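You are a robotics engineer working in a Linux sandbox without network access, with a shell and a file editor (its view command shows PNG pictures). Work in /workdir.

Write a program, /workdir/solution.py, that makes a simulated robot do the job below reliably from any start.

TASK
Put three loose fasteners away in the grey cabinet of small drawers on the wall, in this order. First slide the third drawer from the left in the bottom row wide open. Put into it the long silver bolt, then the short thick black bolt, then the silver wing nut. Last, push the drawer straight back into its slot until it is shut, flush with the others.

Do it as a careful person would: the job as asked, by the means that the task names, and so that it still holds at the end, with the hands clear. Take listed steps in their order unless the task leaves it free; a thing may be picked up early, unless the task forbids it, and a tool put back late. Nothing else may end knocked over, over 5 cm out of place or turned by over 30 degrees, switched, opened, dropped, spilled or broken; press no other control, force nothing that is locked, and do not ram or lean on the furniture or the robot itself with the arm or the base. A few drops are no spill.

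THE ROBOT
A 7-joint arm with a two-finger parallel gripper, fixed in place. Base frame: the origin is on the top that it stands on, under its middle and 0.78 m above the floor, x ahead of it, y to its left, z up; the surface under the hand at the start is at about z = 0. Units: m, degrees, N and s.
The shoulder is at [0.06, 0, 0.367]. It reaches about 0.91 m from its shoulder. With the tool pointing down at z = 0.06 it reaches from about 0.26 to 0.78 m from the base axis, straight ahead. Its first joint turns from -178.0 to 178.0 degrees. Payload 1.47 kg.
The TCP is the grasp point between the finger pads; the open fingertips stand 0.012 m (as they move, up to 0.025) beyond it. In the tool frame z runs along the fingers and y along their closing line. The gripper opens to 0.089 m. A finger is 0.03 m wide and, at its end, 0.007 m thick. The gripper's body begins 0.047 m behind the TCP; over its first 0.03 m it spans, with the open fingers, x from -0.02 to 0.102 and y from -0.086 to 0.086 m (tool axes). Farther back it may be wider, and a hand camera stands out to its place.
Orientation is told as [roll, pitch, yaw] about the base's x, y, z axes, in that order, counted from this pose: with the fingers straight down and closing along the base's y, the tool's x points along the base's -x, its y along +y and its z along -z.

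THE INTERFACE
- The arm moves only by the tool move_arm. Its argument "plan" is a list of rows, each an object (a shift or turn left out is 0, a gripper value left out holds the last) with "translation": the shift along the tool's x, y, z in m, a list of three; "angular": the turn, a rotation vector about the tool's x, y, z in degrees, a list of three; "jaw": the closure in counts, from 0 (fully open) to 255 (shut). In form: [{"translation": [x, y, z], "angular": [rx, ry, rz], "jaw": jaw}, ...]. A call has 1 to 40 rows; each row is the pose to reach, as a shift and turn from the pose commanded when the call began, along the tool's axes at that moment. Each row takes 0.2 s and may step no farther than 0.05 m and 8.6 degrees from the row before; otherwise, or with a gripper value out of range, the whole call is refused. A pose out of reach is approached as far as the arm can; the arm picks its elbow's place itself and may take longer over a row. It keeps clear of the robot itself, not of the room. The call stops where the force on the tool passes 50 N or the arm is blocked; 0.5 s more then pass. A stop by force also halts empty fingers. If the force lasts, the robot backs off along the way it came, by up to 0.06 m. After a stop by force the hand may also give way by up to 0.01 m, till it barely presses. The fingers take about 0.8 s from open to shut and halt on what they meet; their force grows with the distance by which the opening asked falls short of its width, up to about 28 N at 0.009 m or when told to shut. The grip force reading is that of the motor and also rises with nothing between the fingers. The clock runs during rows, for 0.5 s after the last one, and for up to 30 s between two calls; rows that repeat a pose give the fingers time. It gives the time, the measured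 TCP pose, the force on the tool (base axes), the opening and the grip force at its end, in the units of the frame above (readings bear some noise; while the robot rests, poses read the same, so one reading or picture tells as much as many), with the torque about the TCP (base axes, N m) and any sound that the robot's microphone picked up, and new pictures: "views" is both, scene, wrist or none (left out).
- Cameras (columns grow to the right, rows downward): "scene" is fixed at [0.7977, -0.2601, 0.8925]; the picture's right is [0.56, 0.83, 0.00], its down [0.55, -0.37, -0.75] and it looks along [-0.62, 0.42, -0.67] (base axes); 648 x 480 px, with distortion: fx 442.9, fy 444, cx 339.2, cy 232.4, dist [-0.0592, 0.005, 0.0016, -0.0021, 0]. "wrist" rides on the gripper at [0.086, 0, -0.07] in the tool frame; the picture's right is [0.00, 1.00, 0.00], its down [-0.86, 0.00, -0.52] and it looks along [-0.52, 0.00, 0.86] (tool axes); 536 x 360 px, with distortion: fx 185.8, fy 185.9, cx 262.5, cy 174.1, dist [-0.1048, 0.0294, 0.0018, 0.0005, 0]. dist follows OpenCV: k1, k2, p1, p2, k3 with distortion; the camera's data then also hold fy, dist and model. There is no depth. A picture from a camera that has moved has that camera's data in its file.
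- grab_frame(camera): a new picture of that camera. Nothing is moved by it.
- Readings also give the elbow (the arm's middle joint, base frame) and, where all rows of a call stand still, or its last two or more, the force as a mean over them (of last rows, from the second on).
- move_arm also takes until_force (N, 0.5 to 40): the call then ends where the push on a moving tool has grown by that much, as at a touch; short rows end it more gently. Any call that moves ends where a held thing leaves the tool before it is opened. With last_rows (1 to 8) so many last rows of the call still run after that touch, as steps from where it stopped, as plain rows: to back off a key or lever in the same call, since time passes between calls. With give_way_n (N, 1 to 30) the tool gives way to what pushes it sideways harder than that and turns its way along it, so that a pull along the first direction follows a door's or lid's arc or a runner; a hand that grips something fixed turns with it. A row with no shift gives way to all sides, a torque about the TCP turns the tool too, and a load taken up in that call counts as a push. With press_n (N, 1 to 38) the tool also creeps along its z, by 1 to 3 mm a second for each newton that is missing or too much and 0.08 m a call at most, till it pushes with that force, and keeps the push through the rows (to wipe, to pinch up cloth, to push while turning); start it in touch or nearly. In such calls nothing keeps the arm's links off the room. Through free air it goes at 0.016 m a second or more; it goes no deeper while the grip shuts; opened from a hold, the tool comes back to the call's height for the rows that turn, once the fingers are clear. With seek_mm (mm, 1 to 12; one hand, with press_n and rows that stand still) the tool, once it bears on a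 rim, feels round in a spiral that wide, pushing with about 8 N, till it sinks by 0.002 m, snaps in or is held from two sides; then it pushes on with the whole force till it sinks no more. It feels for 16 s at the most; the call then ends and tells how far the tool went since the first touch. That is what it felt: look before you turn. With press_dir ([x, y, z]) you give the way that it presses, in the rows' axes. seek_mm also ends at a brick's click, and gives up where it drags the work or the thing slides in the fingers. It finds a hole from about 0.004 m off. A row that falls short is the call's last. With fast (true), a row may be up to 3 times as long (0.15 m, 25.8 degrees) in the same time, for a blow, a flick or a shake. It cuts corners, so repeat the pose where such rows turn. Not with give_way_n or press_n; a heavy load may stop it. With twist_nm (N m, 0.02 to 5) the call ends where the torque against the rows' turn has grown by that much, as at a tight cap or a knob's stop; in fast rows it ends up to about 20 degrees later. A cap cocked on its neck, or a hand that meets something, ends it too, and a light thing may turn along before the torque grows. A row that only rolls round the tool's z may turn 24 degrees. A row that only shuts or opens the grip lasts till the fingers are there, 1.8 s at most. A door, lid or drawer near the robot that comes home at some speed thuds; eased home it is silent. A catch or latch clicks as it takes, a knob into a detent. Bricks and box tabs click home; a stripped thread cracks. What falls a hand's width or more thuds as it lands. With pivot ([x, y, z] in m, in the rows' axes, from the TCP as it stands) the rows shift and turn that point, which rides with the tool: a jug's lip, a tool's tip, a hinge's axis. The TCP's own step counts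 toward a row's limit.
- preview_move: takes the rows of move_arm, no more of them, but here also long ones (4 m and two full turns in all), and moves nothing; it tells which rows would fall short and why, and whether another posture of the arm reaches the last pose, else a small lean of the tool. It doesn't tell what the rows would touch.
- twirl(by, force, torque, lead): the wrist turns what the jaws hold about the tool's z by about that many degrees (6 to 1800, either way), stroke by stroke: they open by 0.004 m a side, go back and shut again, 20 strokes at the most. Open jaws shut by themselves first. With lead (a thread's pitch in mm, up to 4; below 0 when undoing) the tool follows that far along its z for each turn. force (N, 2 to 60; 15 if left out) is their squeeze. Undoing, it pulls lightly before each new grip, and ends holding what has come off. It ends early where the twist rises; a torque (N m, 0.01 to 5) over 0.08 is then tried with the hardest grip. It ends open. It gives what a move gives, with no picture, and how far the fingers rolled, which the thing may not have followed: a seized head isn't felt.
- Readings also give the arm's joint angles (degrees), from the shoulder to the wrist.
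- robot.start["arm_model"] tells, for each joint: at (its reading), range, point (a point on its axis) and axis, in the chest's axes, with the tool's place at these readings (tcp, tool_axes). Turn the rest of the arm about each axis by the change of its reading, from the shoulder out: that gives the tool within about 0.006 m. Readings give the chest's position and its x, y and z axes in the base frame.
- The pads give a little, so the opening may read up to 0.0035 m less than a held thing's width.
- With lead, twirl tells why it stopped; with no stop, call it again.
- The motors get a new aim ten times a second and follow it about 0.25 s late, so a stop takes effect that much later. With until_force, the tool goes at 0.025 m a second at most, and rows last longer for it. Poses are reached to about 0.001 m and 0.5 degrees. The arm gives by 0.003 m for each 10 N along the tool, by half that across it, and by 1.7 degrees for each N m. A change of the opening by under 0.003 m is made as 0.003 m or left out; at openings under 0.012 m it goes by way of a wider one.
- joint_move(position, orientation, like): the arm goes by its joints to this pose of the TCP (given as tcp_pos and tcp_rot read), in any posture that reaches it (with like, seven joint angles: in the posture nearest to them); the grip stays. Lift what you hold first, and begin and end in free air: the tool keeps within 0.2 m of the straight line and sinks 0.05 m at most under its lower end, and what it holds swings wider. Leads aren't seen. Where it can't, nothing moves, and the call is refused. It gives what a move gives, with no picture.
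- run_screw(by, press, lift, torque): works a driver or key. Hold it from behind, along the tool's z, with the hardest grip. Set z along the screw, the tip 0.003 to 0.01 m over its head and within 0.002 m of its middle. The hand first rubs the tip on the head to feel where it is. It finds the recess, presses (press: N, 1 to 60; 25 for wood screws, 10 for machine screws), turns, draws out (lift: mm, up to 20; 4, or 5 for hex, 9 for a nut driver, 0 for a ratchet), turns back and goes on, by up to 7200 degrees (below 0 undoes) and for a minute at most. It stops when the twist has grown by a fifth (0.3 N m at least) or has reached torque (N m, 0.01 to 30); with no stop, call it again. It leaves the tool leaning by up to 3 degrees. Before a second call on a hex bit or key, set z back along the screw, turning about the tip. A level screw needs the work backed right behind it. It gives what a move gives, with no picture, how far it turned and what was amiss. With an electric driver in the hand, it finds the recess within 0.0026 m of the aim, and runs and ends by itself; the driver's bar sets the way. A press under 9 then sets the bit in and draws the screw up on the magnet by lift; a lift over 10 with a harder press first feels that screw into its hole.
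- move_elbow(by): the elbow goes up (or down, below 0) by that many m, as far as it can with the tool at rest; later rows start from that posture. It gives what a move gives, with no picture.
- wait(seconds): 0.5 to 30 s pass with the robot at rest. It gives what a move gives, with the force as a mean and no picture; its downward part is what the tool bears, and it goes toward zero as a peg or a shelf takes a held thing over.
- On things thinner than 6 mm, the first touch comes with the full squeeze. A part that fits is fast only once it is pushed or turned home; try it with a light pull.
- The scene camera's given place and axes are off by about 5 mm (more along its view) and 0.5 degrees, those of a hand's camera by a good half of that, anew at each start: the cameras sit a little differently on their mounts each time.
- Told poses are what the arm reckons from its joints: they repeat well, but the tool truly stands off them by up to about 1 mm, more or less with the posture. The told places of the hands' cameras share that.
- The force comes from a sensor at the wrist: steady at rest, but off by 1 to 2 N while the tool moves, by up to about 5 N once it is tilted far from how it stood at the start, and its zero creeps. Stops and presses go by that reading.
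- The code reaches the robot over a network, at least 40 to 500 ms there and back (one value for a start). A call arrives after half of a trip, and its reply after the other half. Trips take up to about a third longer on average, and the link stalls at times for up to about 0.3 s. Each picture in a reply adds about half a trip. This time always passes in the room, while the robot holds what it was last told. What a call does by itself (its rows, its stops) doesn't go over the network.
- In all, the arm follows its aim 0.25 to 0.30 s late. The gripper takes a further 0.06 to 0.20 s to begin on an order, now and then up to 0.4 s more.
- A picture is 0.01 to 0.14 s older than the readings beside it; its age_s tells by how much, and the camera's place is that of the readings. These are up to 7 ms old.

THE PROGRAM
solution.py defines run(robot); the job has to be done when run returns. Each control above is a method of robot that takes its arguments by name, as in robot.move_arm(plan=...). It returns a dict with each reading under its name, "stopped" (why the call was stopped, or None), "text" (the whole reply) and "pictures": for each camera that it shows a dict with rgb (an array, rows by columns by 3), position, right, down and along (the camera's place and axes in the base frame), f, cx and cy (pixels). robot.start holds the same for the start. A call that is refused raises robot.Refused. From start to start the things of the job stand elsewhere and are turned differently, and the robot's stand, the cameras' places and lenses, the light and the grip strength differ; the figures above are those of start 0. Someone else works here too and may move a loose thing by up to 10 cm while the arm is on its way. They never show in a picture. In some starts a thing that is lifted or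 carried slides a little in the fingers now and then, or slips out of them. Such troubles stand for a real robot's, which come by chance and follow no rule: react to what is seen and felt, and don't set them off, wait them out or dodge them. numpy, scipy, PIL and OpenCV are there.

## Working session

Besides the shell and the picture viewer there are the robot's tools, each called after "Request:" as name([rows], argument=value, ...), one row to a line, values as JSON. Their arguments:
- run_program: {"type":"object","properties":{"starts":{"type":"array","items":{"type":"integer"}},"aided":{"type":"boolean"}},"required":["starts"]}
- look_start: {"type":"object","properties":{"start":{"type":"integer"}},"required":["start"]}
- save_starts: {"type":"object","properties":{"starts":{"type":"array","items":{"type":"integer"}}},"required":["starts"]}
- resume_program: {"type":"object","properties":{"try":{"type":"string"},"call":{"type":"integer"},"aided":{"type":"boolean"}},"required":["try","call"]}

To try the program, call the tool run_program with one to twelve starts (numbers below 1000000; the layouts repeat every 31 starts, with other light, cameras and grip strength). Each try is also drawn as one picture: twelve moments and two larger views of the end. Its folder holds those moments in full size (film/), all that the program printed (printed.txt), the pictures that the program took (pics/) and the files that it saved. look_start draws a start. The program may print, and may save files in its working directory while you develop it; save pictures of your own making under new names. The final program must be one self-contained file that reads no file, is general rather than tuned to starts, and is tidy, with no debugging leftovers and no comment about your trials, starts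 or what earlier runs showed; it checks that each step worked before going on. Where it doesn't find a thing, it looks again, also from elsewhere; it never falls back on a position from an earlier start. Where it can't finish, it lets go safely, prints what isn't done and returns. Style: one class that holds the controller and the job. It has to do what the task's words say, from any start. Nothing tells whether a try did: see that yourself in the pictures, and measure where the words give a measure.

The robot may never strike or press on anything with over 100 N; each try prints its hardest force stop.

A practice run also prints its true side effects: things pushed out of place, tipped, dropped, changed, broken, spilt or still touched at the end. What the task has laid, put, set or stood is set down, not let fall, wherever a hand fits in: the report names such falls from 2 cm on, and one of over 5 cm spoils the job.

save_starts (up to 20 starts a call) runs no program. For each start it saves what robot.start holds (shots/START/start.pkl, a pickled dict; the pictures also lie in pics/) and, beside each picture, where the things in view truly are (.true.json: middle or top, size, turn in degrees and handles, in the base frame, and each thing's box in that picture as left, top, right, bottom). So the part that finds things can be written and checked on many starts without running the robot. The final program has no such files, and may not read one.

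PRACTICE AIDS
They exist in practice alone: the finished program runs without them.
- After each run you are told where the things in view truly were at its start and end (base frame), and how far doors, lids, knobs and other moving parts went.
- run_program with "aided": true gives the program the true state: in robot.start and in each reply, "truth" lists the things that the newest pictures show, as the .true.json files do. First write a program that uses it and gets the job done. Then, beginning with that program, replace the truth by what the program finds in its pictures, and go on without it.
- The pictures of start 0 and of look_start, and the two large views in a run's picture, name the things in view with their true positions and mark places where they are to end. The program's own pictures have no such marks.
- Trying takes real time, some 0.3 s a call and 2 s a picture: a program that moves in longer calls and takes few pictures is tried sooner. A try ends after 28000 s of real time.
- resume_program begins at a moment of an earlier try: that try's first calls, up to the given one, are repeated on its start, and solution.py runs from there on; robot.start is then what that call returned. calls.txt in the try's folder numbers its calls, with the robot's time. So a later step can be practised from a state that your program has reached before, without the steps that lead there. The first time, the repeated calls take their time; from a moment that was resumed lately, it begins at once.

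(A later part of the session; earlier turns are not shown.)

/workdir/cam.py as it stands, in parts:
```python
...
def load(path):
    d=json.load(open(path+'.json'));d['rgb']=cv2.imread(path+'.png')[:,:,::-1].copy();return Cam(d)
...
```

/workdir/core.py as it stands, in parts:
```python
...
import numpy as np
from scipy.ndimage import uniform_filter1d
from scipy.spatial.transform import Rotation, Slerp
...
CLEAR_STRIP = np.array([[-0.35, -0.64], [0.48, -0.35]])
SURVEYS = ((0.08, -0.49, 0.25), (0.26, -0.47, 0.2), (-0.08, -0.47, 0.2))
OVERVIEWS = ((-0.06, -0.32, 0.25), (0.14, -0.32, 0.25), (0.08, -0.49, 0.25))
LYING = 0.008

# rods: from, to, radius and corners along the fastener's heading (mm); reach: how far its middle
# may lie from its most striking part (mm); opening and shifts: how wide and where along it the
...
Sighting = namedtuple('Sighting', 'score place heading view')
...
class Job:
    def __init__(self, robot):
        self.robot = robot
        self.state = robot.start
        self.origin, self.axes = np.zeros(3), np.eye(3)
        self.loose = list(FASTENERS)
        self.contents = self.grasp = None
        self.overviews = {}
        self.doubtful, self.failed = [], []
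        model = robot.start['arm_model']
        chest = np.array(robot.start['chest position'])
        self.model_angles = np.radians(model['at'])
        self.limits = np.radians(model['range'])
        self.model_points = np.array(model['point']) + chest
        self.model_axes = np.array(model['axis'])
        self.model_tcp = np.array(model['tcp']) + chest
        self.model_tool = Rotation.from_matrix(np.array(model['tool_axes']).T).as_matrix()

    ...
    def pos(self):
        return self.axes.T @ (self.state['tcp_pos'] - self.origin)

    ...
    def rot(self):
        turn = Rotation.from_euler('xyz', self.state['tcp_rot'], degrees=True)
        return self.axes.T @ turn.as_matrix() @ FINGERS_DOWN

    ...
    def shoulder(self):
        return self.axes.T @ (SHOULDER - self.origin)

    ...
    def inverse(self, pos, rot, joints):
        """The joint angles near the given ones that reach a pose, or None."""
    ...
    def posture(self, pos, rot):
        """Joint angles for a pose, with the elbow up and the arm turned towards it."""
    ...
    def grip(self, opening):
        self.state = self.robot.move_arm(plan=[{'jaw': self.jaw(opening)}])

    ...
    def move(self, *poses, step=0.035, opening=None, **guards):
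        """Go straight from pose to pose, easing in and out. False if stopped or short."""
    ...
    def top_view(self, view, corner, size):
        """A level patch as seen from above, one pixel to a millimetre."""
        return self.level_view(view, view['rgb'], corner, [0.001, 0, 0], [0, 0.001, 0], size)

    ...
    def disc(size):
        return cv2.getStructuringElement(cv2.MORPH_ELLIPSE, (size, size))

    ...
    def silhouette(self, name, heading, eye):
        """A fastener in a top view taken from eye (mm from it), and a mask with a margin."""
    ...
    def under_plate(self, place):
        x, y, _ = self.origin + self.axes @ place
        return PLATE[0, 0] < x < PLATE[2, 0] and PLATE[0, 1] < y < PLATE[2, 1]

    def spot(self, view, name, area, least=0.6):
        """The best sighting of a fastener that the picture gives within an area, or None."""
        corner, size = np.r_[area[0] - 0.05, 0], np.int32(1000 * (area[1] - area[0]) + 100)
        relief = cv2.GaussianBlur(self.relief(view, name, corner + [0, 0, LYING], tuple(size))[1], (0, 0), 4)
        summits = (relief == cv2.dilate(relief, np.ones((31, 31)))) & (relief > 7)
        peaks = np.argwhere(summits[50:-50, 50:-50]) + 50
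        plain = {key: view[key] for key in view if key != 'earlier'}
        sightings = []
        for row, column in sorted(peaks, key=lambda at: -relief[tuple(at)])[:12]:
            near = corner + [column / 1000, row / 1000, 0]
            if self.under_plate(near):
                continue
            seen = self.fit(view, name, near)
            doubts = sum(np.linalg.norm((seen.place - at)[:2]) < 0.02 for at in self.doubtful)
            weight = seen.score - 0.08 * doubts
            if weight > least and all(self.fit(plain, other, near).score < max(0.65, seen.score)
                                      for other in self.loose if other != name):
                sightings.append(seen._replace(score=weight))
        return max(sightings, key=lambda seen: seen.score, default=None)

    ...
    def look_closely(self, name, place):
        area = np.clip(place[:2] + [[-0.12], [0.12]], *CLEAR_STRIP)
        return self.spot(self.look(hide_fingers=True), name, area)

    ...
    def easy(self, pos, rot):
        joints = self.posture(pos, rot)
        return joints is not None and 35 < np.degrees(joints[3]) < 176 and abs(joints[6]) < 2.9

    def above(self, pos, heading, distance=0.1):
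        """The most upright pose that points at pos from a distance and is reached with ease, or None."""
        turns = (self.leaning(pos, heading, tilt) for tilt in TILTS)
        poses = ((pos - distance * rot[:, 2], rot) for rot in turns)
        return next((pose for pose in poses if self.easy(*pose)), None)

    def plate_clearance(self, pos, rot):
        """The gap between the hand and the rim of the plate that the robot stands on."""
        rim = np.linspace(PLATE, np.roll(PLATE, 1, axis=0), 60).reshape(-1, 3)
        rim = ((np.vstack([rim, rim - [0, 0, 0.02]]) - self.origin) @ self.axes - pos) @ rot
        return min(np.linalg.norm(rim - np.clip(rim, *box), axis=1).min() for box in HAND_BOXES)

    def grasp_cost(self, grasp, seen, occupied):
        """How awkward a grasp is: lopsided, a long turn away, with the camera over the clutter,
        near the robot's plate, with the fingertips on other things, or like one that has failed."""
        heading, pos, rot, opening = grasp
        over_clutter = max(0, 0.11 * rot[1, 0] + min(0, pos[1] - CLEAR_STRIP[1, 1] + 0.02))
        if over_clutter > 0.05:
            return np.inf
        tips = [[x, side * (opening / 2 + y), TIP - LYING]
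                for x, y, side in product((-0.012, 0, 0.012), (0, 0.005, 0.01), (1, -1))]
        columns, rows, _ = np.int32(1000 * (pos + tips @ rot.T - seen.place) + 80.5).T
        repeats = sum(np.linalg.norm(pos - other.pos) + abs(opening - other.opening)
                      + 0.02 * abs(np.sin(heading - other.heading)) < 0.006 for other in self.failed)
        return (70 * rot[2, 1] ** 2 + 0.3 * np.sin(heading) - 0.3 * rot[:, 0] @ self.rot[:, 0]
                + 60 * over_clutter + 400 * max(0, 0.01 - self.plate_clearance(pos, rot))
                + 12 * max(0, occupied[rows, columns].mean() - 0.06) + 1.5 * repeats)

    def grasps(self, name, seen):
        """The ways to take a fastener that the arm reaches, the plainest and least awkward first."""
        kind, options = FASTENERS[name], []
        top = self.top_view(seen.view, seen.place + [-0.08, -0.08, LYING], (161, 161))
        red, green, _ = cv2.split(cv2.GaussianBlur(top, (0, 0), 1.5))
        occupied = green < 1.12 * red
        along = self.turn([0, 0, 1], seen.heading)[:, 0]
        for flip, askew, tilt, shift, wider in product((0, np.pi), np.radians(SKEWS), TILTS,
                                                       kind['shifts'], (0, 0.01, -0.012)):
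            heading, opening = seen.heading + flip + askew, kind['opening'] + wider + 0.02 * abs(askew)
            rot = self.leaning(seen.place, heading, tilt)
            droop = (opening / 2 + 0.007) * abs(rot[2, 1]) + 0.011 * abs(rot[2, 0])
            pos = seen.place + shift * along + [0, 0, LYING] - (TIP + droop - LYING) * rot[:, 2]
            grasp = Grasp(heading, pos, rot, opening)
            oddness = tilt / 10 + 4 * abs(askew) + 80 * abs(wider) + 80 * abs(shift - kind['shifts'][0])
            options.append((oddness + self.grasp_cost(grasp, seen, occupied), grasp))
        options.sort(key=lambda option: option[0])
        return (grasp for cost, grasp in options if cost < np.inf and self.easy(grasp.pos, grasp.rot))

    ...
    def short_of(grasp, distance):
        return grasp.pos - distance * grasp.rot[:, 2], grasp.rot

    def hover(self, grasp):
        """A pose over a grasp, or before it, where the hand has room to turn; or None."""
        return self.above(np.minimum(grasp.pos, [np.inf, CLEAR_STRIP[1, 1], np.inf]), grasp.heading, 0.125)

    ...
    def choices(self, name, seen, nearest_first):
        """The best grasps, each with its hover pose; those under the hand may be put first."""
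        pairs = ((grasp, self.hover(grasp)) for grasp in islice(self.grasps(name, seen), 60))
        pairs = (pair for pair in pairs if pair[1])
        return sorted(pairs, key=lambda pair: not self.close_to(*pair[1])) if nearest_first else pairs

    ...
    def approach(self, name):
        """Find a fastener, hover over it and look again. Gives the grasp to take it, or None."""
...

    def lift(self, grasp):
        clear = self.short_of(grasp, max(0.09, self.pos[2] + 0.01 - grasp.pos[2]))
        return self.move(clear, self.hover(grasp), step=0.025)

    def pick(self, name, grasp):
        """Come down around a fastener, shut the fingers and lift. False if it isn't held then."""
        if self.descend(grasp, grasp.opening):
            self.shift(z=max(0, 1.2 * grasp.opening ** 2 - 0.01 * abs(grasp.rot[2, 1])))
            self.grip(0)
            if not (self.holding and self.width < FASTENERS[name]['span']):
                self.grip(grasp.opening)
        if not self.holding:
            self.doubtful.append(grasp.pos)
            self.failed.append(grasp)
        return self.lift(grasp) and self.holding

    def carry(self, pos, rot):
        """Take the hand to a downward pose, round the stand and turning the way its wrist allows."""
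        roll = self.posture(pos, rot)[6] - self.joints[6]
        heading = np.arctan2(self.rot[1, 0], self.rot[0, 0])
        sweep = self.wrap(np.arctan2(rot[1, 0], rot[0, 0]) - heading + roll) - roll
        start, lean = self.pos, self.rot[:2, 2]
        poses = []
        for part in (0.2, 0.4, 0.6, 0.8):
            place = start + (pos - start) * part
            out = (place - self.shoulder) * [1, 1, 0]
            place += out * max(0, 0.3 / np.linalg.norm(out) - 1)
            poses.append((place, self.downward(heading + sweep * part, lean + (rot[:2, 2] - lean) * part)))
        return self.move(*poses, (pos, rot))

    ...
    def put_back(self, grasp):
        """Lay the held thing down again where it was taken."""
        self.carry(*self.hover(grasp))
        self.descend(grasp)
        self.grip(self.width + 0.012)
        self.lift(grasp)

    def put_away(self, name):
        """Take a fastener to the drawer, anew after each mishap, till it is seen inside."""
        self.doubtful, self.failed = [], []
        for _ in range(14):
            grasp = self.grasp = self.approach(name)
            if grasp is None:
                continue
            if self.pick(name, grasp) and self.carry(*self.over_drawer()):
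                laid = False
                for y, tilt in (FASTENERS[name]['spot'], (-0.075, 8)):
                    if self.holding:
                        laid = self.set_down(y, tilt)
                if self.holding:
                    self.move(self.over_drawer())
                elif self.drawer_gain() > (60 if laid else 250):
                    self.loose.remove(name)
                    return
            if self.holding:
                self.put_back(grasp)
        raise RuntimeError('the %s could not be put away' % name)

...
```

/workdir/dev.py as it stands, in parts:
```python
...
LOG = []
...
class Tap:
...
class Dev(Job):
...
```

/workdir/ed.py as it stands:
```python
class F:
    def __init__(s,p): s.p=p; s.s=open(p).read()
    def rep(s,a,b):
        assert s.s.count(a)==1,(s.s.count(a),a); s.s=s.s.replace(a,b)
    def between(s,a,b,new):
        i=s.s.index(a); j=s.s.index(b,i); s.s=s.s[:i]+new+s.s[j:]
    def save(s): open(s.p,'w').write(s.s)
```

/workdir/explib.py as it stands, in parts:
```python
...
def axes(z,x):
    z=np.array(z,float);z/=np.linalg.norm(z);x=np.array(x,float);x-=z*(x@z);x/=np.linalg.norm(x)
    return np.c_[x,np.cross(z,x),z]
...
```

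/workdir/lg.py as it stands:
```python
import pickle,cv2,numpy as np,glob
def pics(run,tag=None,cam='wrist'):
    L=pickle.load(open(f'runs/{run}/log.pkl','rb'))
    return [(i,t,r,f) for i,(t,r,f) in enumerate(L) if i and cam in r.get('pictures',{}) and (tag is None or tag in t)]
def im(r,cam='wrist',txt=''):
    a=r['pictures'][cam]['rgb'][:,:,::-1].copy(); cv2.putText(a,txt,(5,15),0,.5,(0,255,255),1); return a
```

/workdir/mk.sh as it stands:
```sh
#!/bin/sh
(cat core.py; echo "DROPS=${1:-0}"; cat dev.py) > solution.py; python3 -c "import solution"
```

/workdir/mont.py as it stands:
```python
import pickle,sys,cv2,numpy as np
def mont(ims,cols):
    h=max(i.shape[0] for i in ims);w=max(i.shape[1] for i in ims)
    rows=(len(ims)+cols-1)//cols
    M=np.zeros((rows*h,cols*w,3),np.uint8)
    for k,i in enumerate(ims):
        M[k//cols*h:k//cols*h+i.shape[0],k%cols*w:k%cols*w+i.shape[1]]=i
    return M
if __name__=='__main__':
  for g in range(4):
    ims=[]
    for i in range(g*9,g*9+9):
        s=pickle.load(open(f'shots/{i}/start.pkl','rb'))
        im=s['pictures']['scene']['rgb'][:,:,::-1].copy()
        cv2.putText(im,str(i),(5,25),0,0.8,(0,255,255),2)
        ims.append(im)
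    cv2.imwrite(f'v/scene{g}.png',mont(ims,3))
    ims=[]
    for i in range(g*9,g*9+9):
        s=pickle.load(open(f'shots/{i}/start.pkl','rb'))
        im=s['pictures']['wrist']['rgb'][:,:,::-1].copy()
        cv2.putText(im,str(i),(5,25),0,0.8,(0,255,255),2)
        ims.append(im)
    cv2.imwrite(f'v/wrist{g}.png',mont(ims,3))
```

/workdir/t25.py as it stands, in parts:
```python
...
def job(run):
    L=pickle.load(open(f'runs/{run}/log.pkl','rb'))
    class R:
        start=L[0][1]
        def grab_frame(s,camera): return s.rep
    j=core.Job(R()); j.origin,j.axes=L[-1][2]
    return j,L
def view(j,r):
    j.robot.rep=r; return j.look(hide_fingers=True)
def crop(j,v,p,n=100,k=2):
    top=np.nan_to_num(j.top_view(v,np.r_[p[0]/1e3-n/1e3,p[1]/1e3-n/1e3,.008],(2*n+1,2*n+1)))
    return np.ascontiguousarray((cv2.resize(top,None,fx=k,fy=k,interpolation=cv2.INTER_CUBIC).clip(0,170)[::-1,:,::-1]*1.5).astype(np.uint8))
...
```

```bash
cd /workdir; cat > edit9.py <<'E'
from ed import F
import shutil; shutil.copy('core_v6.py','core.py')
f=F('core.py')
f.rep("from scipy.ndimage import uniform_filter1d","from scipy.ndimage import distance_transform_edt, uniform_filter1d")
f.rep("""SURVEYS = ((0.08,""","""STRIP_MIDDLE, OFF_THE_EDGE = np.array([0.1, -0.48]), -0.55
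SURVEYS = ((0.08,""")
f.rep("""        self.doubtful, self.failed = [], []
        model =""","""        self.doubtful, self.failed, self.blocked = [], [], False
        model =""")
f.rep("weight = seen.score - 0.08 * doubts","weight = seen.score - 0.08 * min(doubts, 3)")
f.rep("""        area = np.clip(place[:2] + [[-0.12], [0.12]], *CLEAR_STRIP)
""","""        area = np.clip(place[:2] + [[-0.12], [0.12]], CLEAR_STRIP[0],
                       np.maximum(CLEAR_STRIP[1], place[:2] + 0.025))
""")
f.rep("""    def grasp_cost(self, grasp, seen, occupied):
        \"\"\"How awkward a grasp is: lopsided, a long turn away, with the camera over the clutter,
        near the robot's plate, with the fingertips on other things, or like one that has failed.\"\"\"
""","""    def surroundings(self, name, seen):
        \"\"\"Top views round a fastener: where the bench is covered, and how near other things are (mm).

        Stains look like things, so nearness counts only by the clutter or after a blocked descent.
        \"\"\"
        top = self.top_view(seen.view, seen.place + [-0.08, -0.08, LYING], (161, 161))
        red, green, _ = cv2.split(cv2.GaussianBlur(top, (0, 0), 1.5))
        occupied = green < 1.12 * red
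        own, _ = self.silhouette(name, seen.heading, 1000 * (seen.view['place'] - seen.place))
        others = occupied & (cv2.dilate(np.pad(own, 38), self.disc(9)) < 0.1)
        if not (others.any() and (self.blocked or seen.place[1] > CLEAR_STRIP[1, 1] - 0.035)):
            return occupied, np.zeros(occupied.shape)
        return occupied, (10 - distance_transform_edt(~others) + distance_transform_edt(others)).clip(0)

    def grasp_cost(self, grasp, seen, occupied, nearness):
        \"\"\"How awkward a grasp is: lopsided, a long turn away, with the camera over the clutter,
        near the robot's plate, with the fingertips by other things, or like one that has failed.\"\"\"
""")
f.rep("""                + 12 * max(0, occupied[rows, columns].mean() - 0.06) + 1.5 * repeats)
""","""                + 12 * max(0, occupied[rows, columns].mean() - 0.06) + 0.5 * nearness[rows, columns].max()
                + 1.5 * repeats)
""")
f.rep("""        top = self.top_view(seen.view, seen.place + [-0.08, -0.08, LYING], (161, 161))
        red, green, _ = cv2.split(cv2.GaussianBlur(top, (0, 0), 1.5))
        occupied = green < 1.12 * red
        along =""","""        surroundings = self.surroundings(name, seen)
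        along =""")
f.rep("(0, 0.01, -0.012)):","(0, 0.01, -0.012, -0.018)):")
f.rep("self.grasp_cost(grasp, seen, occupied), grasp))","self.grasp_cost(grasp, seen, *surroundings), grasp))")
f.rep("""        clear = self.short_of(grasp, max(0.09, self.pos[2] + 0.01 - grasp.pos[2]))
        return self.move(clear, self.hover(grasp), step=0.025)
""","""        \"\"\"Go up from a grasp; what is held near the bench's edge is first drawn in from it.\"\"\"
        poses = []
        if self.holding and grasp.pos[1] < OFF_THE_EDGE:
            inward = np.r_[STRIP_MIDDLE - grasp.pos[:2], 0]
            inland = grasp._replace(pos=grasp.pos + inward * (OFF_THE_EDGE - grasp.pos[1]) / inward[1])
            if self.hover(inland) and self.easy(*self.short_of(inland, 0.045)):
                poses = [(self.pos + [0, 0, 0.03], grasp.rot), self.short_of(inland, 0.045)]
                grasp = inland
        clear = self.short_of(grasp, max(0.09, self.pos[2] + 0.01 - grasp.pos[2]))
        return self.move(*poses, clear, self.hover(grasp), step=0.025)
""")
f.rep("""                self.grip(grasp.opening)
        if not self.holding:
""","""                self.grip(grasp.opening)
        else:
            self.blocked = True
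        if not self.holding:
""")
f.rep("""        self.doubtful, self.failed = [], []
        for _ in range(14):""","""        self.doubtful, self.failed, self.blocked = [], [], False
        for _ in range(20):""")
f.save()
E
python3 edit9.py; cat > t44.py <<'E'
from t25 import *
import time
j,L=job('028_start179')
ims=[]
def draw(a,p,g,col,n=80,k=3):
    for side in (1,-1):
        P=np.array([[x,side*(g.opening/2+y),core.TIP-core.LYING] for x,y in ((-.015,0),(.015,0),(.015,.007),(-.015,.007))])@g.rot.T+g.pos
        Q=np.c_[(P[:,0]*1e3-p[0]+n+.5)*k,(n+.5-(P[:,1]*1e3-p[1]))*k]
        cv2.polylines(a,[np.int32(Q)],True,col,1)
for i in (47,57,122):
    j.state=L[i-1][1]
    v=view(j,L[i][1]); s=j.spot(v,'long bolt',core.BENCH); j.failed=[]
    for n in range(4):
        t=time.time(); g=next(j.grasps('long bolt',s)); print(i,g.pos*1e3,np.degrees(g.heading).round(),g.opening*1e3,'%.1fs'%(time.time()-t))
        a=crop(j,v,(5,-360),n=55,k=3); draw(a,(5,-360),g,(0,0,255),n=55); ims.append(a); j.failed.append(g)
cv2.imwrite('v/a.png',mont(ims,4))
E
python3 t44.py
```

```text
47 [   1. -359.   25.] 213.0 18.0 0.4s
47 [  -7. -364.   25.] 213.0 18.0 0.4s
47 [   8. -354.   25.] 213.0 18.0 0.4s
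47 [   2. -358.   26.] 213.0 23.999999999999996 0.4s
57 [   1. -359.   25.] 213.0 18.0 0.4s
57 [   8. -354.   25.] 213.0 18.0 0.4s
57 [  -7. -364.   25.] 213.0 18.0 0.4s
57 [   2. -358.   26.] 213.0 23.999999999999996 0.4s
122 [   3. -364.   25.] 219.0 18.0 0.4s
122 [  10. -358.   25.] 219.0 18.0 0.4s
122 [  -4. -370.   25.] 219.0 18.0 0.4s
122 [   4. -364.   26.] 219.0 23.999999999999996 0.4s
```

View /workdir/v/a.png

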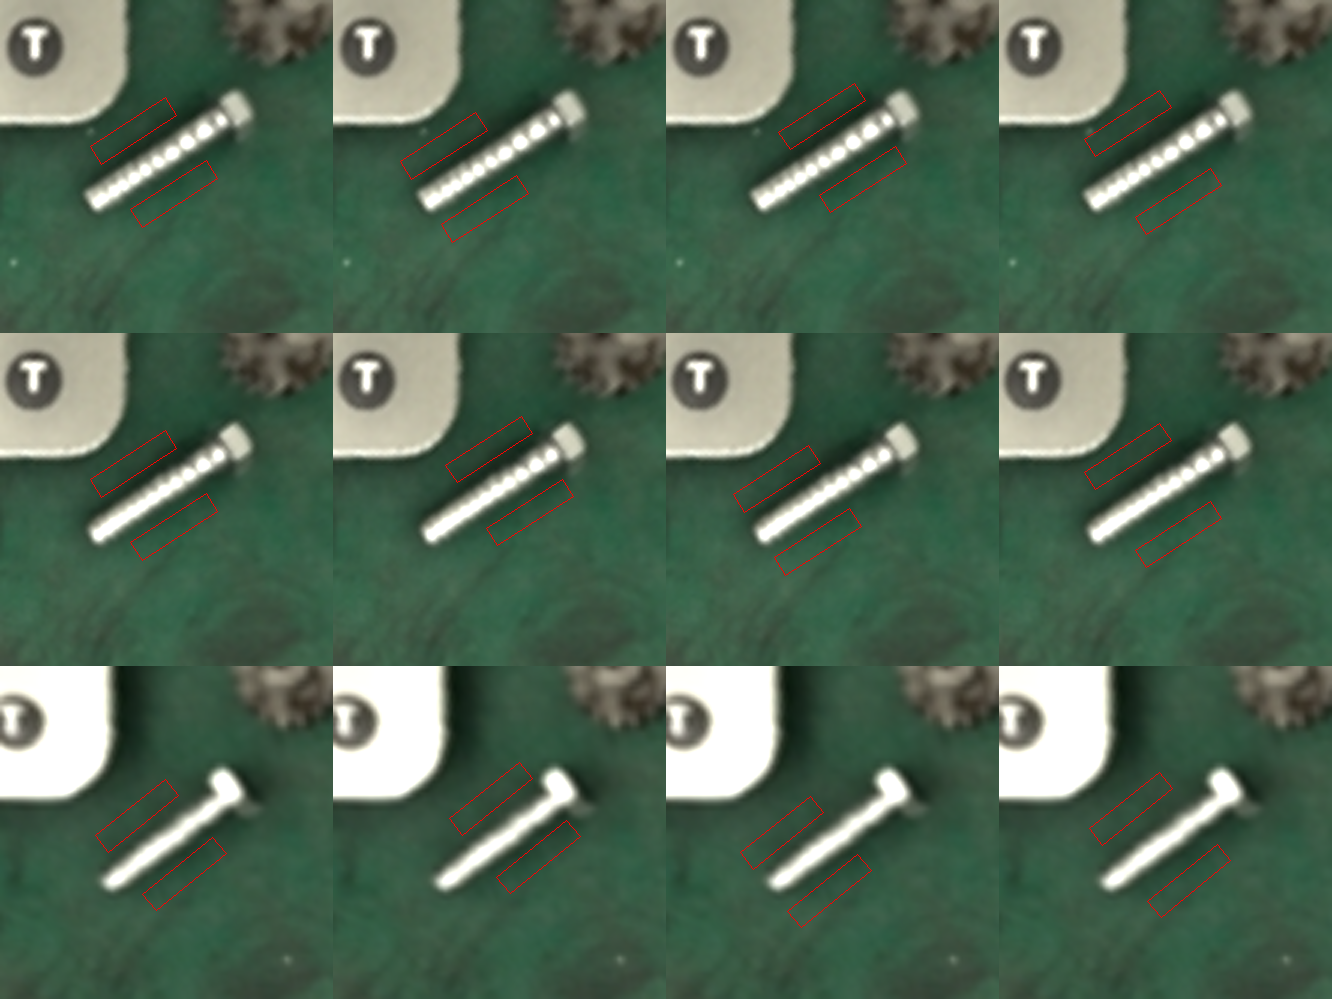

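```bash
cd /workdir; cat > mkres.py <<'E'
import sys,pickle,numpy as np
run,names=sys.argv[1],sys.argv[2].split(',')
L=pickle.load(open(f'runs/{run}/log.pkl','rb')); o,a=L[-1][2]; s=L[0][1]
src=open('core.py').read()+'\nDROPS=0\n'+open('dev.py').read()+f'''
def run(robot):
    np.set_printoptions(suppress=True, linewidth=200)
    robot.start.setdefault('arm_model', {({k:np.array(v).tolist() for k,v in s['arm_model'].items() if k in ('at','range','point','axis','tcp','tool_axes')})!r})
    tap = Tap(robot); job = Dev(tap); tap.job = job
    job.origin, job.axes = np.array({o.tolist()}), np.array({a.tolist()})
    try:
        for name in {names!r}:
            for _ in range(5):
                g = job.approach(name)
                if g and job.pick(name, g): break
    finally:
        pickle.dump(tap.log, open('log.pkl', 'wb')); open('dev.txt', 'w').write('\\n'.join(LOG) + '\\n')
'''
open('solution.py','w').write(src)
E
python3 mkres.py 028_start179 'long bolt'; python3 -c "import solution"
cat > t45.py <<'E'
from t31 import *
from scipy.spatial.transform import Rotation,Slerp
rng=np.random.default_rng(0); seenl=set(); worst=[]
for s in range(31):
    j=job(s); key=tuple((j.shoulder[:2]*100).round())+(round(j.axes[1,0],1),)
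    if key in seenl: continue
    seenl.add(key); n=plain=0; lo=1; bad=0
    for k in range(60):
        p=np.array([rng.uniform(j.shoulder[0]+.05,j.shoulder[0]+(.3 if k<45 else .75)),rng.uniform(-.625,-.555),0])
        if j.under_plate(p) or np.linalg.norm((p-j.shoulder)[:2])<.165: continue
        seen=core.Sighting(1,p,rng.uniform(0,6.28),None)
        j.surroundings=lambda *a:(np.zeros((161,161),bool),np.zeros((161,161)))
        j.state=dict(j.state,width=.0096,gripper_force=25)
        pair=next(iter(j.choices('long bolt',seen,False)),None)
        if not pair: continue
        g=pair[0]; c0=j.plate_clearance(g.pos,g.rot)
        if c0<.003: continue
        j.state['tcp_pos']=j.origin+j.axes@g.pos
        P=[]; j.move=lambda *poses,**k:P.extend(poses); j.lift(g); n+=1
        if len(P)<3: plain+=1; print('   plain',s,p,g.rot[2,2]); continue
        P=[(g.pos,g.rot)]+P; q=j.posture(g.pos,g.rot); c=1; ok=True; q3=0
        for (a,ra),(b,rb) in zip(P,P[1:]):
            for u in np.linspace(0,1,6):
                r=Slerp([0,1],Rotation.from_matrix([ra,rb]))(u).as_matrix(); x=a+(b-a)*u
                c=min(c,j.plate_clearance(x,r)); q2=j.inverse(x,r,q)
                if q2 is None: ok=False
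                else: q=q2; q3=max(q3,np.degrees(q[3]))
        if c<min(c0,.01)-.002 or not ok or q3>181: print('   ',s,p,'c0 %.3f c %.3f'%(c0,c),ok,'q3 %.0f'%q3)
    print(s,key,n,plain)
E
timeout 560 python3 t45.py 2>&1 | tail -60
```

```text
1 (np.float64(-43.0), np.float64(-50.0), np.float64(-0.7)) 42 3
   plain 2 [-0.164 -0.597  0.   ] -1.0
   plain 2 [-0.163 -0.612  0.   ] -0.9999999999999999
2 (np.float64(-36.0), np.float64(-49.0), np.float64(0.0)) 48 2
   plain 3 [ 0.077 -0.607  0.   ] -1.0
   plain 3 [-0.014 -0.615  0.   ] -0.9999999999999999
   plain 3 [ 0.059 -0.603  0.   ] -1.0
   plain 3 [-0.009 -0.574  0.   ] -1.0
    3 [-0.005 -0.579  0.   ] c0 0.045 c 0.045 False q3 178
   plain 3 [ 0.034 -0.559  0.   ] -0.9975640502598243
3 (np.float64(-21.0), np.float64(-54.0), np.float64(0.0)) 40 5
   plain 5 [-0.194 -0.616  0.   ] -1.0000000000000002
5 (np.float64(-46.0), np.float64(-54.0), np.float64(0.0)) 42 1
   plain 6 [-0.202 -0.609  0.   ] -1.0
   plain 6 [-0.204 -0.563  0.   ] -1.0
    6 [-0.274 -0.618  0.   ] c0 0.033 c 0.033 False q3 178
6 (np.float64(-48.0), np.float64(-58.0), np.float64(0.7)) 39 2
    7 [-0.262 -0.604  0.   ] c0 0.010 c 0.007 True q3 175
    7 [-0.255 -0.571  0.   ] c0 0.009 c 0.006 True q3 176
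7 (np.float64(-38.0), np.float64(-45.0), np.float64(-0.7)) 51 0
   plain 8 [-0.148 -0.605  0.   ] -1.0
   plain 8 [-0.206 -0.623  0.   ] -0.9975640502598242
   plain 8 [-0.141 -0.625  0.   ] -1.0
8 (np.float64(-41.0), np.float64(-54.0), np.float64(0.0)) 38 3
   plain 9 [-0.184 -0.607  0.   ] -1.0
9 (np.float64(-46.0), np.float64(-49.0), np.float64(0.0)) 45 1
    14 [-0.329 -0.622  0.   ] c0 0.010 c 0.007 True q3 175
   plain 14 [-0.108 -0.581  0.   ] -1.0
14 (np.float64(-48.0), np.float64(-50.0), np.float64(-0.7)) 41 1
   plain 15 [-0.126 -0.586  0.   ] -0.9999999999999999
15 (np.float64(-36.0), np.float64(-54.0), np.float64(0.0)) 33 1
   plain 18 [-0.083 -0.62   0.   ] -1.0
   plain 18 [-0.019 -0.573  0.   ] -0.9999999999999999
18 (np.float64(-28.0), np.float64(-45.0), np.float64(-0.7)) 48 2
    20 [-0.132 -0.601  0.   ] c0 0.038 c 0.037 False q3 178
   plain 20 [-0.144 -0.555  0.   ] -0.9902680687415703
   plain 20 [ 0.418 -0.624  0.   ] -0.9975640502598243
20 (np.float64(-31.0), np.float64(-54.0), np.float64(0.0)) 35 2
    21 [-0.204 -0.594  0.   ] c0 0.007 c 0.004 True q3 174
    21 [-0.217 -0.583  0.   ] c0 0.007 c 0.004 True q3 176
   plain 21 [-0.123 -0.605  0.   ] -1.0
    21 [-0.188 -0.576  0.   ] c0 0.006 c 0.003 True q3 173
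   plain 21 [-0.136 -0.588  0.   ] -1.0
    21 [-0.223 -0.609  0.   ] c0 0.004 c 0.001 True q3 176
21 (np.float64(-38.0), np.float64(-50.0), np.float64(-0.7)) 37 2
    24 [-0.204 -0.592  0.   ] c0 0.011 c 0.002 True q3 164
   plain 24 [ 0.16 -0.58  0.  ] -0.9999999999999999
24 (np.float64(-37.0), np.float64(-48.0), np.float64(-1.0)) 38 1
    28 [-0.285 -0.57   0.   ] c0 0.004 c 0.001 True q3 176
    28 [-0.261 -0.573  0.   ] c0 0.013 c 0.013 False q3 179
   plain 28 [-0.173 -0.615  0.   ] -1.0
   plain 28 [-0.244 -0.602  0.   ] -1.0
28 (np.float64(-43.0), np.float64(-45.0), np.float64(-0.7)) 49 2
    29 [-0.157 -0.601  0.   ] c0 0.010 c 0.007 True q3 174
   plain 29 [-0.053 -0.607  0.   ] -1.0
   plain 29 [-0.055 -0.605  0.   ] -1.0000000000000002
29 (np.float64(-33.0), np.float64(-50.0), np.float64(-0.7)) 44 2
   plain 30 [-0.11  -0.598  0.   ] -1.0
   plain 30 [-0.162 -0.596  0.   ] -1.0
30 (np.float64(-41.0), np.float64(-49.0), np.float64(0.0)) 50 2
```

Request:
resume_program(try="028_start179", call=43, aided=true)

```text
start 179: the program ran to its end; ended at 109 s after 12 calls; force stops 0; side effects: hex bolt is still touched; picture: runs/029_start179/film.png
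truly, at the start (base frame, m): bottom third small parts cabinet drawer middle [0.601, -0.369, 0.249], slid to 0.0 (shut 0.0, open 0.125); bolt middle [0.033, -0.204, 0.009], turned 59.0 degrees; bottom third small parts cabinet drawer inside top [0.602, -0.369, 0.232], turned -90.0 degrees; black bolt middle [0.064, -0.315, 0.008], turned -4.0 degrees; wing nut middle [0.014, -0.443, 0.01], turned -35.0 degrees; top left small parts cabinet drawer middle [0.601, -0.175, 0.468], slid to 0.0 (shut 0.0, open 0.125); second left small parts cabinet drawer middle [0.601, -0.175, 0.395], slid to 0.0 (shut 0.0, open 0.125); top second small parts cabinet drawer middle [0.601, -0.272, 0.468], slid to 0.0 (shut 0.0, open 0.125); second second small parts cabinet drawer middle [0.601, -0.272, 0.395], slid to 0.0 (shut 0.0, open 0.125); drill lever middle [0.336, -0.045, 0.263], turned to -0.0 degrees (shut 0.0, open 72.0); third left small parts cabinet drawer middle [0.601, -0.175, 0.322], slid to 0.0 (shut 0.0, open 0.125); top third small parts cabinet drawer middle [0.601, -0.369, 0.468], slid to 0.0 (shut 0.0, open 0.125); third second small parts cabinet drawer middle [0.601, -0.272, 0.322], slid to 0.0 (shut 0.0, open 0.125); second third small parts cabinet drawer middle [0.601, -0.369, 0.395], slid to 0.0 (shut 0.0, open 0.125); bottom left small parts cabinet drawer middle [0.601, -0.175, 0.249], slid to 0.0 (shut 0.0, open 0.125); drill switch middle [0.339, 0.0, 0.192], turned to 0.0 degrees (shut 0.0, open 24.0)
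truly, at the end (base frame, m): bottom third small parts cabinet drawer middle [0.476, -0.369, 0.249], slid to 0.1248 (shut 0.0, open 0.125); bolt middle [0.176, -0.375, 0.134], turned 126.0 degrees; bottom third small parts cabinet drawer inside top [0.478, -0.369, 0.232], turned -90.0 degrees; black bolt middle [0.064, -0.314, 0.008], turned -12.0 degrees; wing nut middle [0.014, -0.443, 0.01], turned -35.0 degrees; digital scale tare button middle [0.209, -0.33, 0.019], slid to -0.0 (shut 0.0, open 0.002); steel gear middle [0.23, -0.415, 0.009], turned -90.0 degrees; brass pulley middle [0.3, -0.415, 0.011], turned -90.0 degrees; digital scale middle [0.295, -0.275, 0.009], turned -90.0 degrees; job card middle [0.205, -0.535, 0.001], turned -96.0 degrees; inspection stamp middle [0.32, -0.49, 0.031], turned -67.0 degrees; drill chip middle [0.185, -0.188, 0.002], turned -48.0 degrees; drill chip middle [0.223, -0.165, 0.002], turned -90.0 degrees; ink pad middle [0.325, -0.585, 0.008], turned -90.0 degrees; ultrasonic bath timer knob middle [0.395, -0.544, 0.032], turned to 0.0 degrees (shut 0.0, open 270.0); aluminium blank middle [0.295, -0.125, 0.006], turned -76.0 degrees
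truly, parts that move: bottom third small parts cabinet drawer slides from 0 (shut) to 125 (open) mm: 0 at the start, 0 to 124.8 on the way, 124.8 at the end; top left small parts cabinet drawer slides from 0 (shut) to 125 (open) mm: 0 at the start, 0 to 0 on the way, 0 at the end; second left small parts cabinet drawer slides from 0 (shut) to 125 (open) mm: 0 at the start, 0 to 0 on the way, 0 at the end; top second small parts cabinet drawer slides from 0 (shut) to 125 (open) mm: 0 at the start, 0 to 0 on the way, 0 at the end; second second small parts cabinet drawer slides from 0 (shut) to 125 (open) mm: 0 at the start, 0 to 0 on the way, 0 at the end; drill lever turns from 0 (shut) to 72 (open) degrees: -0 at the start, -0 to -0 on the way, -0 at the end; third left small parts cabinet drawer slides from 0 (shut) to 125 (open) mm: 0 at the start, 0 to 0 on the way, 0 at the end; top third small parts cabinet drawer slides from 0 (shut) to 125 (open) mm: 0 at the start, 0 to 0 on the way, 0 at the end
```

```bash
cd /workdir; cat > edit10.py <<'E'
from ed import F
f=F('core.py')
f.rep("""STRIP_MIDDLE, OFF_THE_EDGE = np.array([0.1, -0.48]), -0.55
""","")
f.rep("""LYING = 0.008
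""","""LYING = 0.008
OFF_THE_EDGE, OFF_THE_STAND = -0.55, 0.3
""")
f.rep("place += out * max(0, 0.3 / np.linalg.norm(out) - 1)","place += out * max(0, OFF_THE_STAND / np.linalg.norm(out) - 1)")
s=open('core.py').read()
f.save()
s=open('core.py').read()
a=s.index("    def lift(self, grasp):"); b=s.index("    def pick(self")
s=s[:a]+'''    def lift(self, grasp):
        """Go up from a grasp; what is held near the bench's edge is first drawn in from it."""
        if self.holding and grasp.pos[1] < OFF_THE_EDGE:
            inland = np.maximum(grasp.pos, [self.shoulder[0] + OFF_THE_STAND, OFF_THE_EDGE, 0])
            low, high = (self.above(inland, grasp.heading, distance) for distance in (0.04, 0.125))
            if low and high:
                return self.move(self.short_of(grasp, 0.03), low, high, step=0.025)
        clear = self.short_of(grasp, max(0.09, self.pos[2] + 0.01 - grasp.pos[2]))
        return self.move(clear, self.hover(grasp), step=0.025)

'''+s[b:]
open('core.py','w').write(s)
E
python3 edit10.py; sed -i "s/print(s,key,n,plain)/print(s,n,plain)/" t45.py; timeout 570 python3 t45.py 2>&1 | tail -70; grep -v '^ *[0-9]* .*j t' runs/029_start179/dev.txt | cut -c1-150
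```

```text
0 47 0
   plain 1 [-0.131 -0.585  0.   ] -1.0
   plain 1 [-0.159 -0.581  0.   ] -1.0
1 42 2
   plain 2 [-0.164 -0.597  0.   ] -1.0
   plain 2 [-0.163 -0.612  0.   ] -0.9999999999999999
2 48 2
   plain 3 [ 0.077 -0.607  0.   ] -1.0
   plain 3 [-0.014 -0.615  0.   ] -0.9999999999999999
   plain 3 [ 0.059 -0.603  0.   ] -1.0
    3 [-0.009 -0.574  0.   ] c0 0.041 c 0.041 False q3 179
    3 [-0.005 -0.579  0.   ] c0 0.045 c 0.045 False q3 178
   plain 3 [ 0.034 -0.559  0.   ] -0.9975640502598243
3 40 4
   plain 5 [-0.293 -0.558  0.   ] -0.9781476007338055
   plain 5 [-0.194 -0.616  0.   ] -1.0000000000000002
5 42 2
   plain 6 [-0.202 -0.609  0.   ] -1.0
   plain 6 [-0.204 -0.563  0.   ] -1.0
    6 [-0.274 -0.618  0.   ] c0 0.033 c 0.033 False q3 178
6 39 2
7 51 0
   plain 8 [-0.148 -0.605  0.   ] -1.0
   plain 8 [-0.206 -0.623  0.   ] -0.9975640502598242
   plain 8 [-0.141 -0.625  0.   ] -1.0
8 38 3
   plain 9 [-0.184 -0.607  0.   ] -1.0
9 45 1
   plain 14 [-0.108 -0.581  0.   ] -1.0
14 41 1
   plain 15 [-0.126 -0.586  0.   ] -0.9999999999999999
15 33 1
   plain 18 [-0.083 -0.62   0.   ] -1.0
   plain 18 [-0.019 -0.573  0.   ] -0.9999999999999999
18 48 2
   plain 20 [-0.144 -0.555  0.   ] -0.9902680687415703
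   plain 20 [ 0.418 -0.624  0.   ] -0.9975640502598243
20 35 2
   plain 21 [-0.123 -0.605  0.   ] -1.0
21 37 1
   plain 24 [ 0.16 -0.58  0.  ] -0.9999999999999999
24 38 1
    28 [-0.261 -0.573  0.   ] c0 0.013 c 0.013 False q3 179
   plain 28 [-0.173 -0.615  0.   ] -1.0
   plain 28 [-0.244 -0.602  0.   ] -1.0
28 49 2
   plain 29 [-0.053 -0.607  0.   ] -1.0
   plain 29 [-0.055 -0.605  0.   ] -1.0000000000000002
29 44 2
   plain 30 [-0.11  -0.598  0.   ] -1.0
   plain 30 [-0.162 -0.596  0.   ] -1.0
30 50 2
  1 search>grip              m t87 [ -75.3 -398.   225.2] F [ 0.2  0.1 -0.3] w89.0 [-68 -21 -11 155   1  50  66] g0  
    SPOT long bolt  (array([   6., -358.]), 216) err side 0.5 along 1.0 dh 0 8 [('l', 0.93, [6, -358]), ('w', 0.64, [-4, -367])]
    SPOT long bolt  (array([   5., -357.]), 213) err side 0.9 along 1.2 dh -3 4 [('l', 0.87, [5, -357]), ('w', 0.5, [-5, -363])]
    REACH True tilt 0 clear 0.133
    PICK long bolt [   1. -360.   25.] 213 open 18
  7 pick>descend             m t97 [   0.6 -359.7  134.8] F [0.1 0.  0. ] w18.2 [-71   6  -2 147   1  26 164] g0  
  8 pick>descend             m t102 [   0.7 -359.4   50.4] F [0.  0.  0.2] w18.2 [-68  23  -3 145   6  12 160] g0  
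  9 pick>descend             m t104 [   1.2 -360.3   25.3] F [-0.4  0.1  0.9] w18.2 [-67  28  -4 143  12   9 155] g0 stopped in row 11: TOUCH 
 10 pick                     m t106 [   1.2 -360.3   25.3] F [-0.4 -0.   0.5] w18.2 [-67  28  -4 143  12   9 155] g0  
 11 pick>grip                m t107 [   1.  -359.8   25.2] F [0.1 0.6 0. ] w9.6 [-67  28  -4 143  12   9 155] g23  
 12 pick>lift                m t109 [   1.  -359.3  150.7] F [-0.   0.2 -0.7] w9.6 [-58   4 -15 146   1  30 164] g23  
    HELD True 9.6
```

```bash
cd /workdir; python3 - <<'E'
from ed import F
f=F('core.py')
f.rep("""            if self.holding:
                self.put_back(grasp)
        raise""","""            if self.holding:
                self.failed.append(grasp)
                self.put_back(grasp)
        raise""")
f.save()
import pickle,numpy as np
print(pickle.load(open('shots/0/start.pkl','rb'))['arm_model']['range'])
E
./mk.sh "(1,1,1)"
```

```text
[[-175.0, 175.0], [-116.0, 118.0], [-175.0, 175.0], [-3.0, 181.0], [-175.0, 175.0], [-95.0, 178.0], [-175.0, 175.0]]
```

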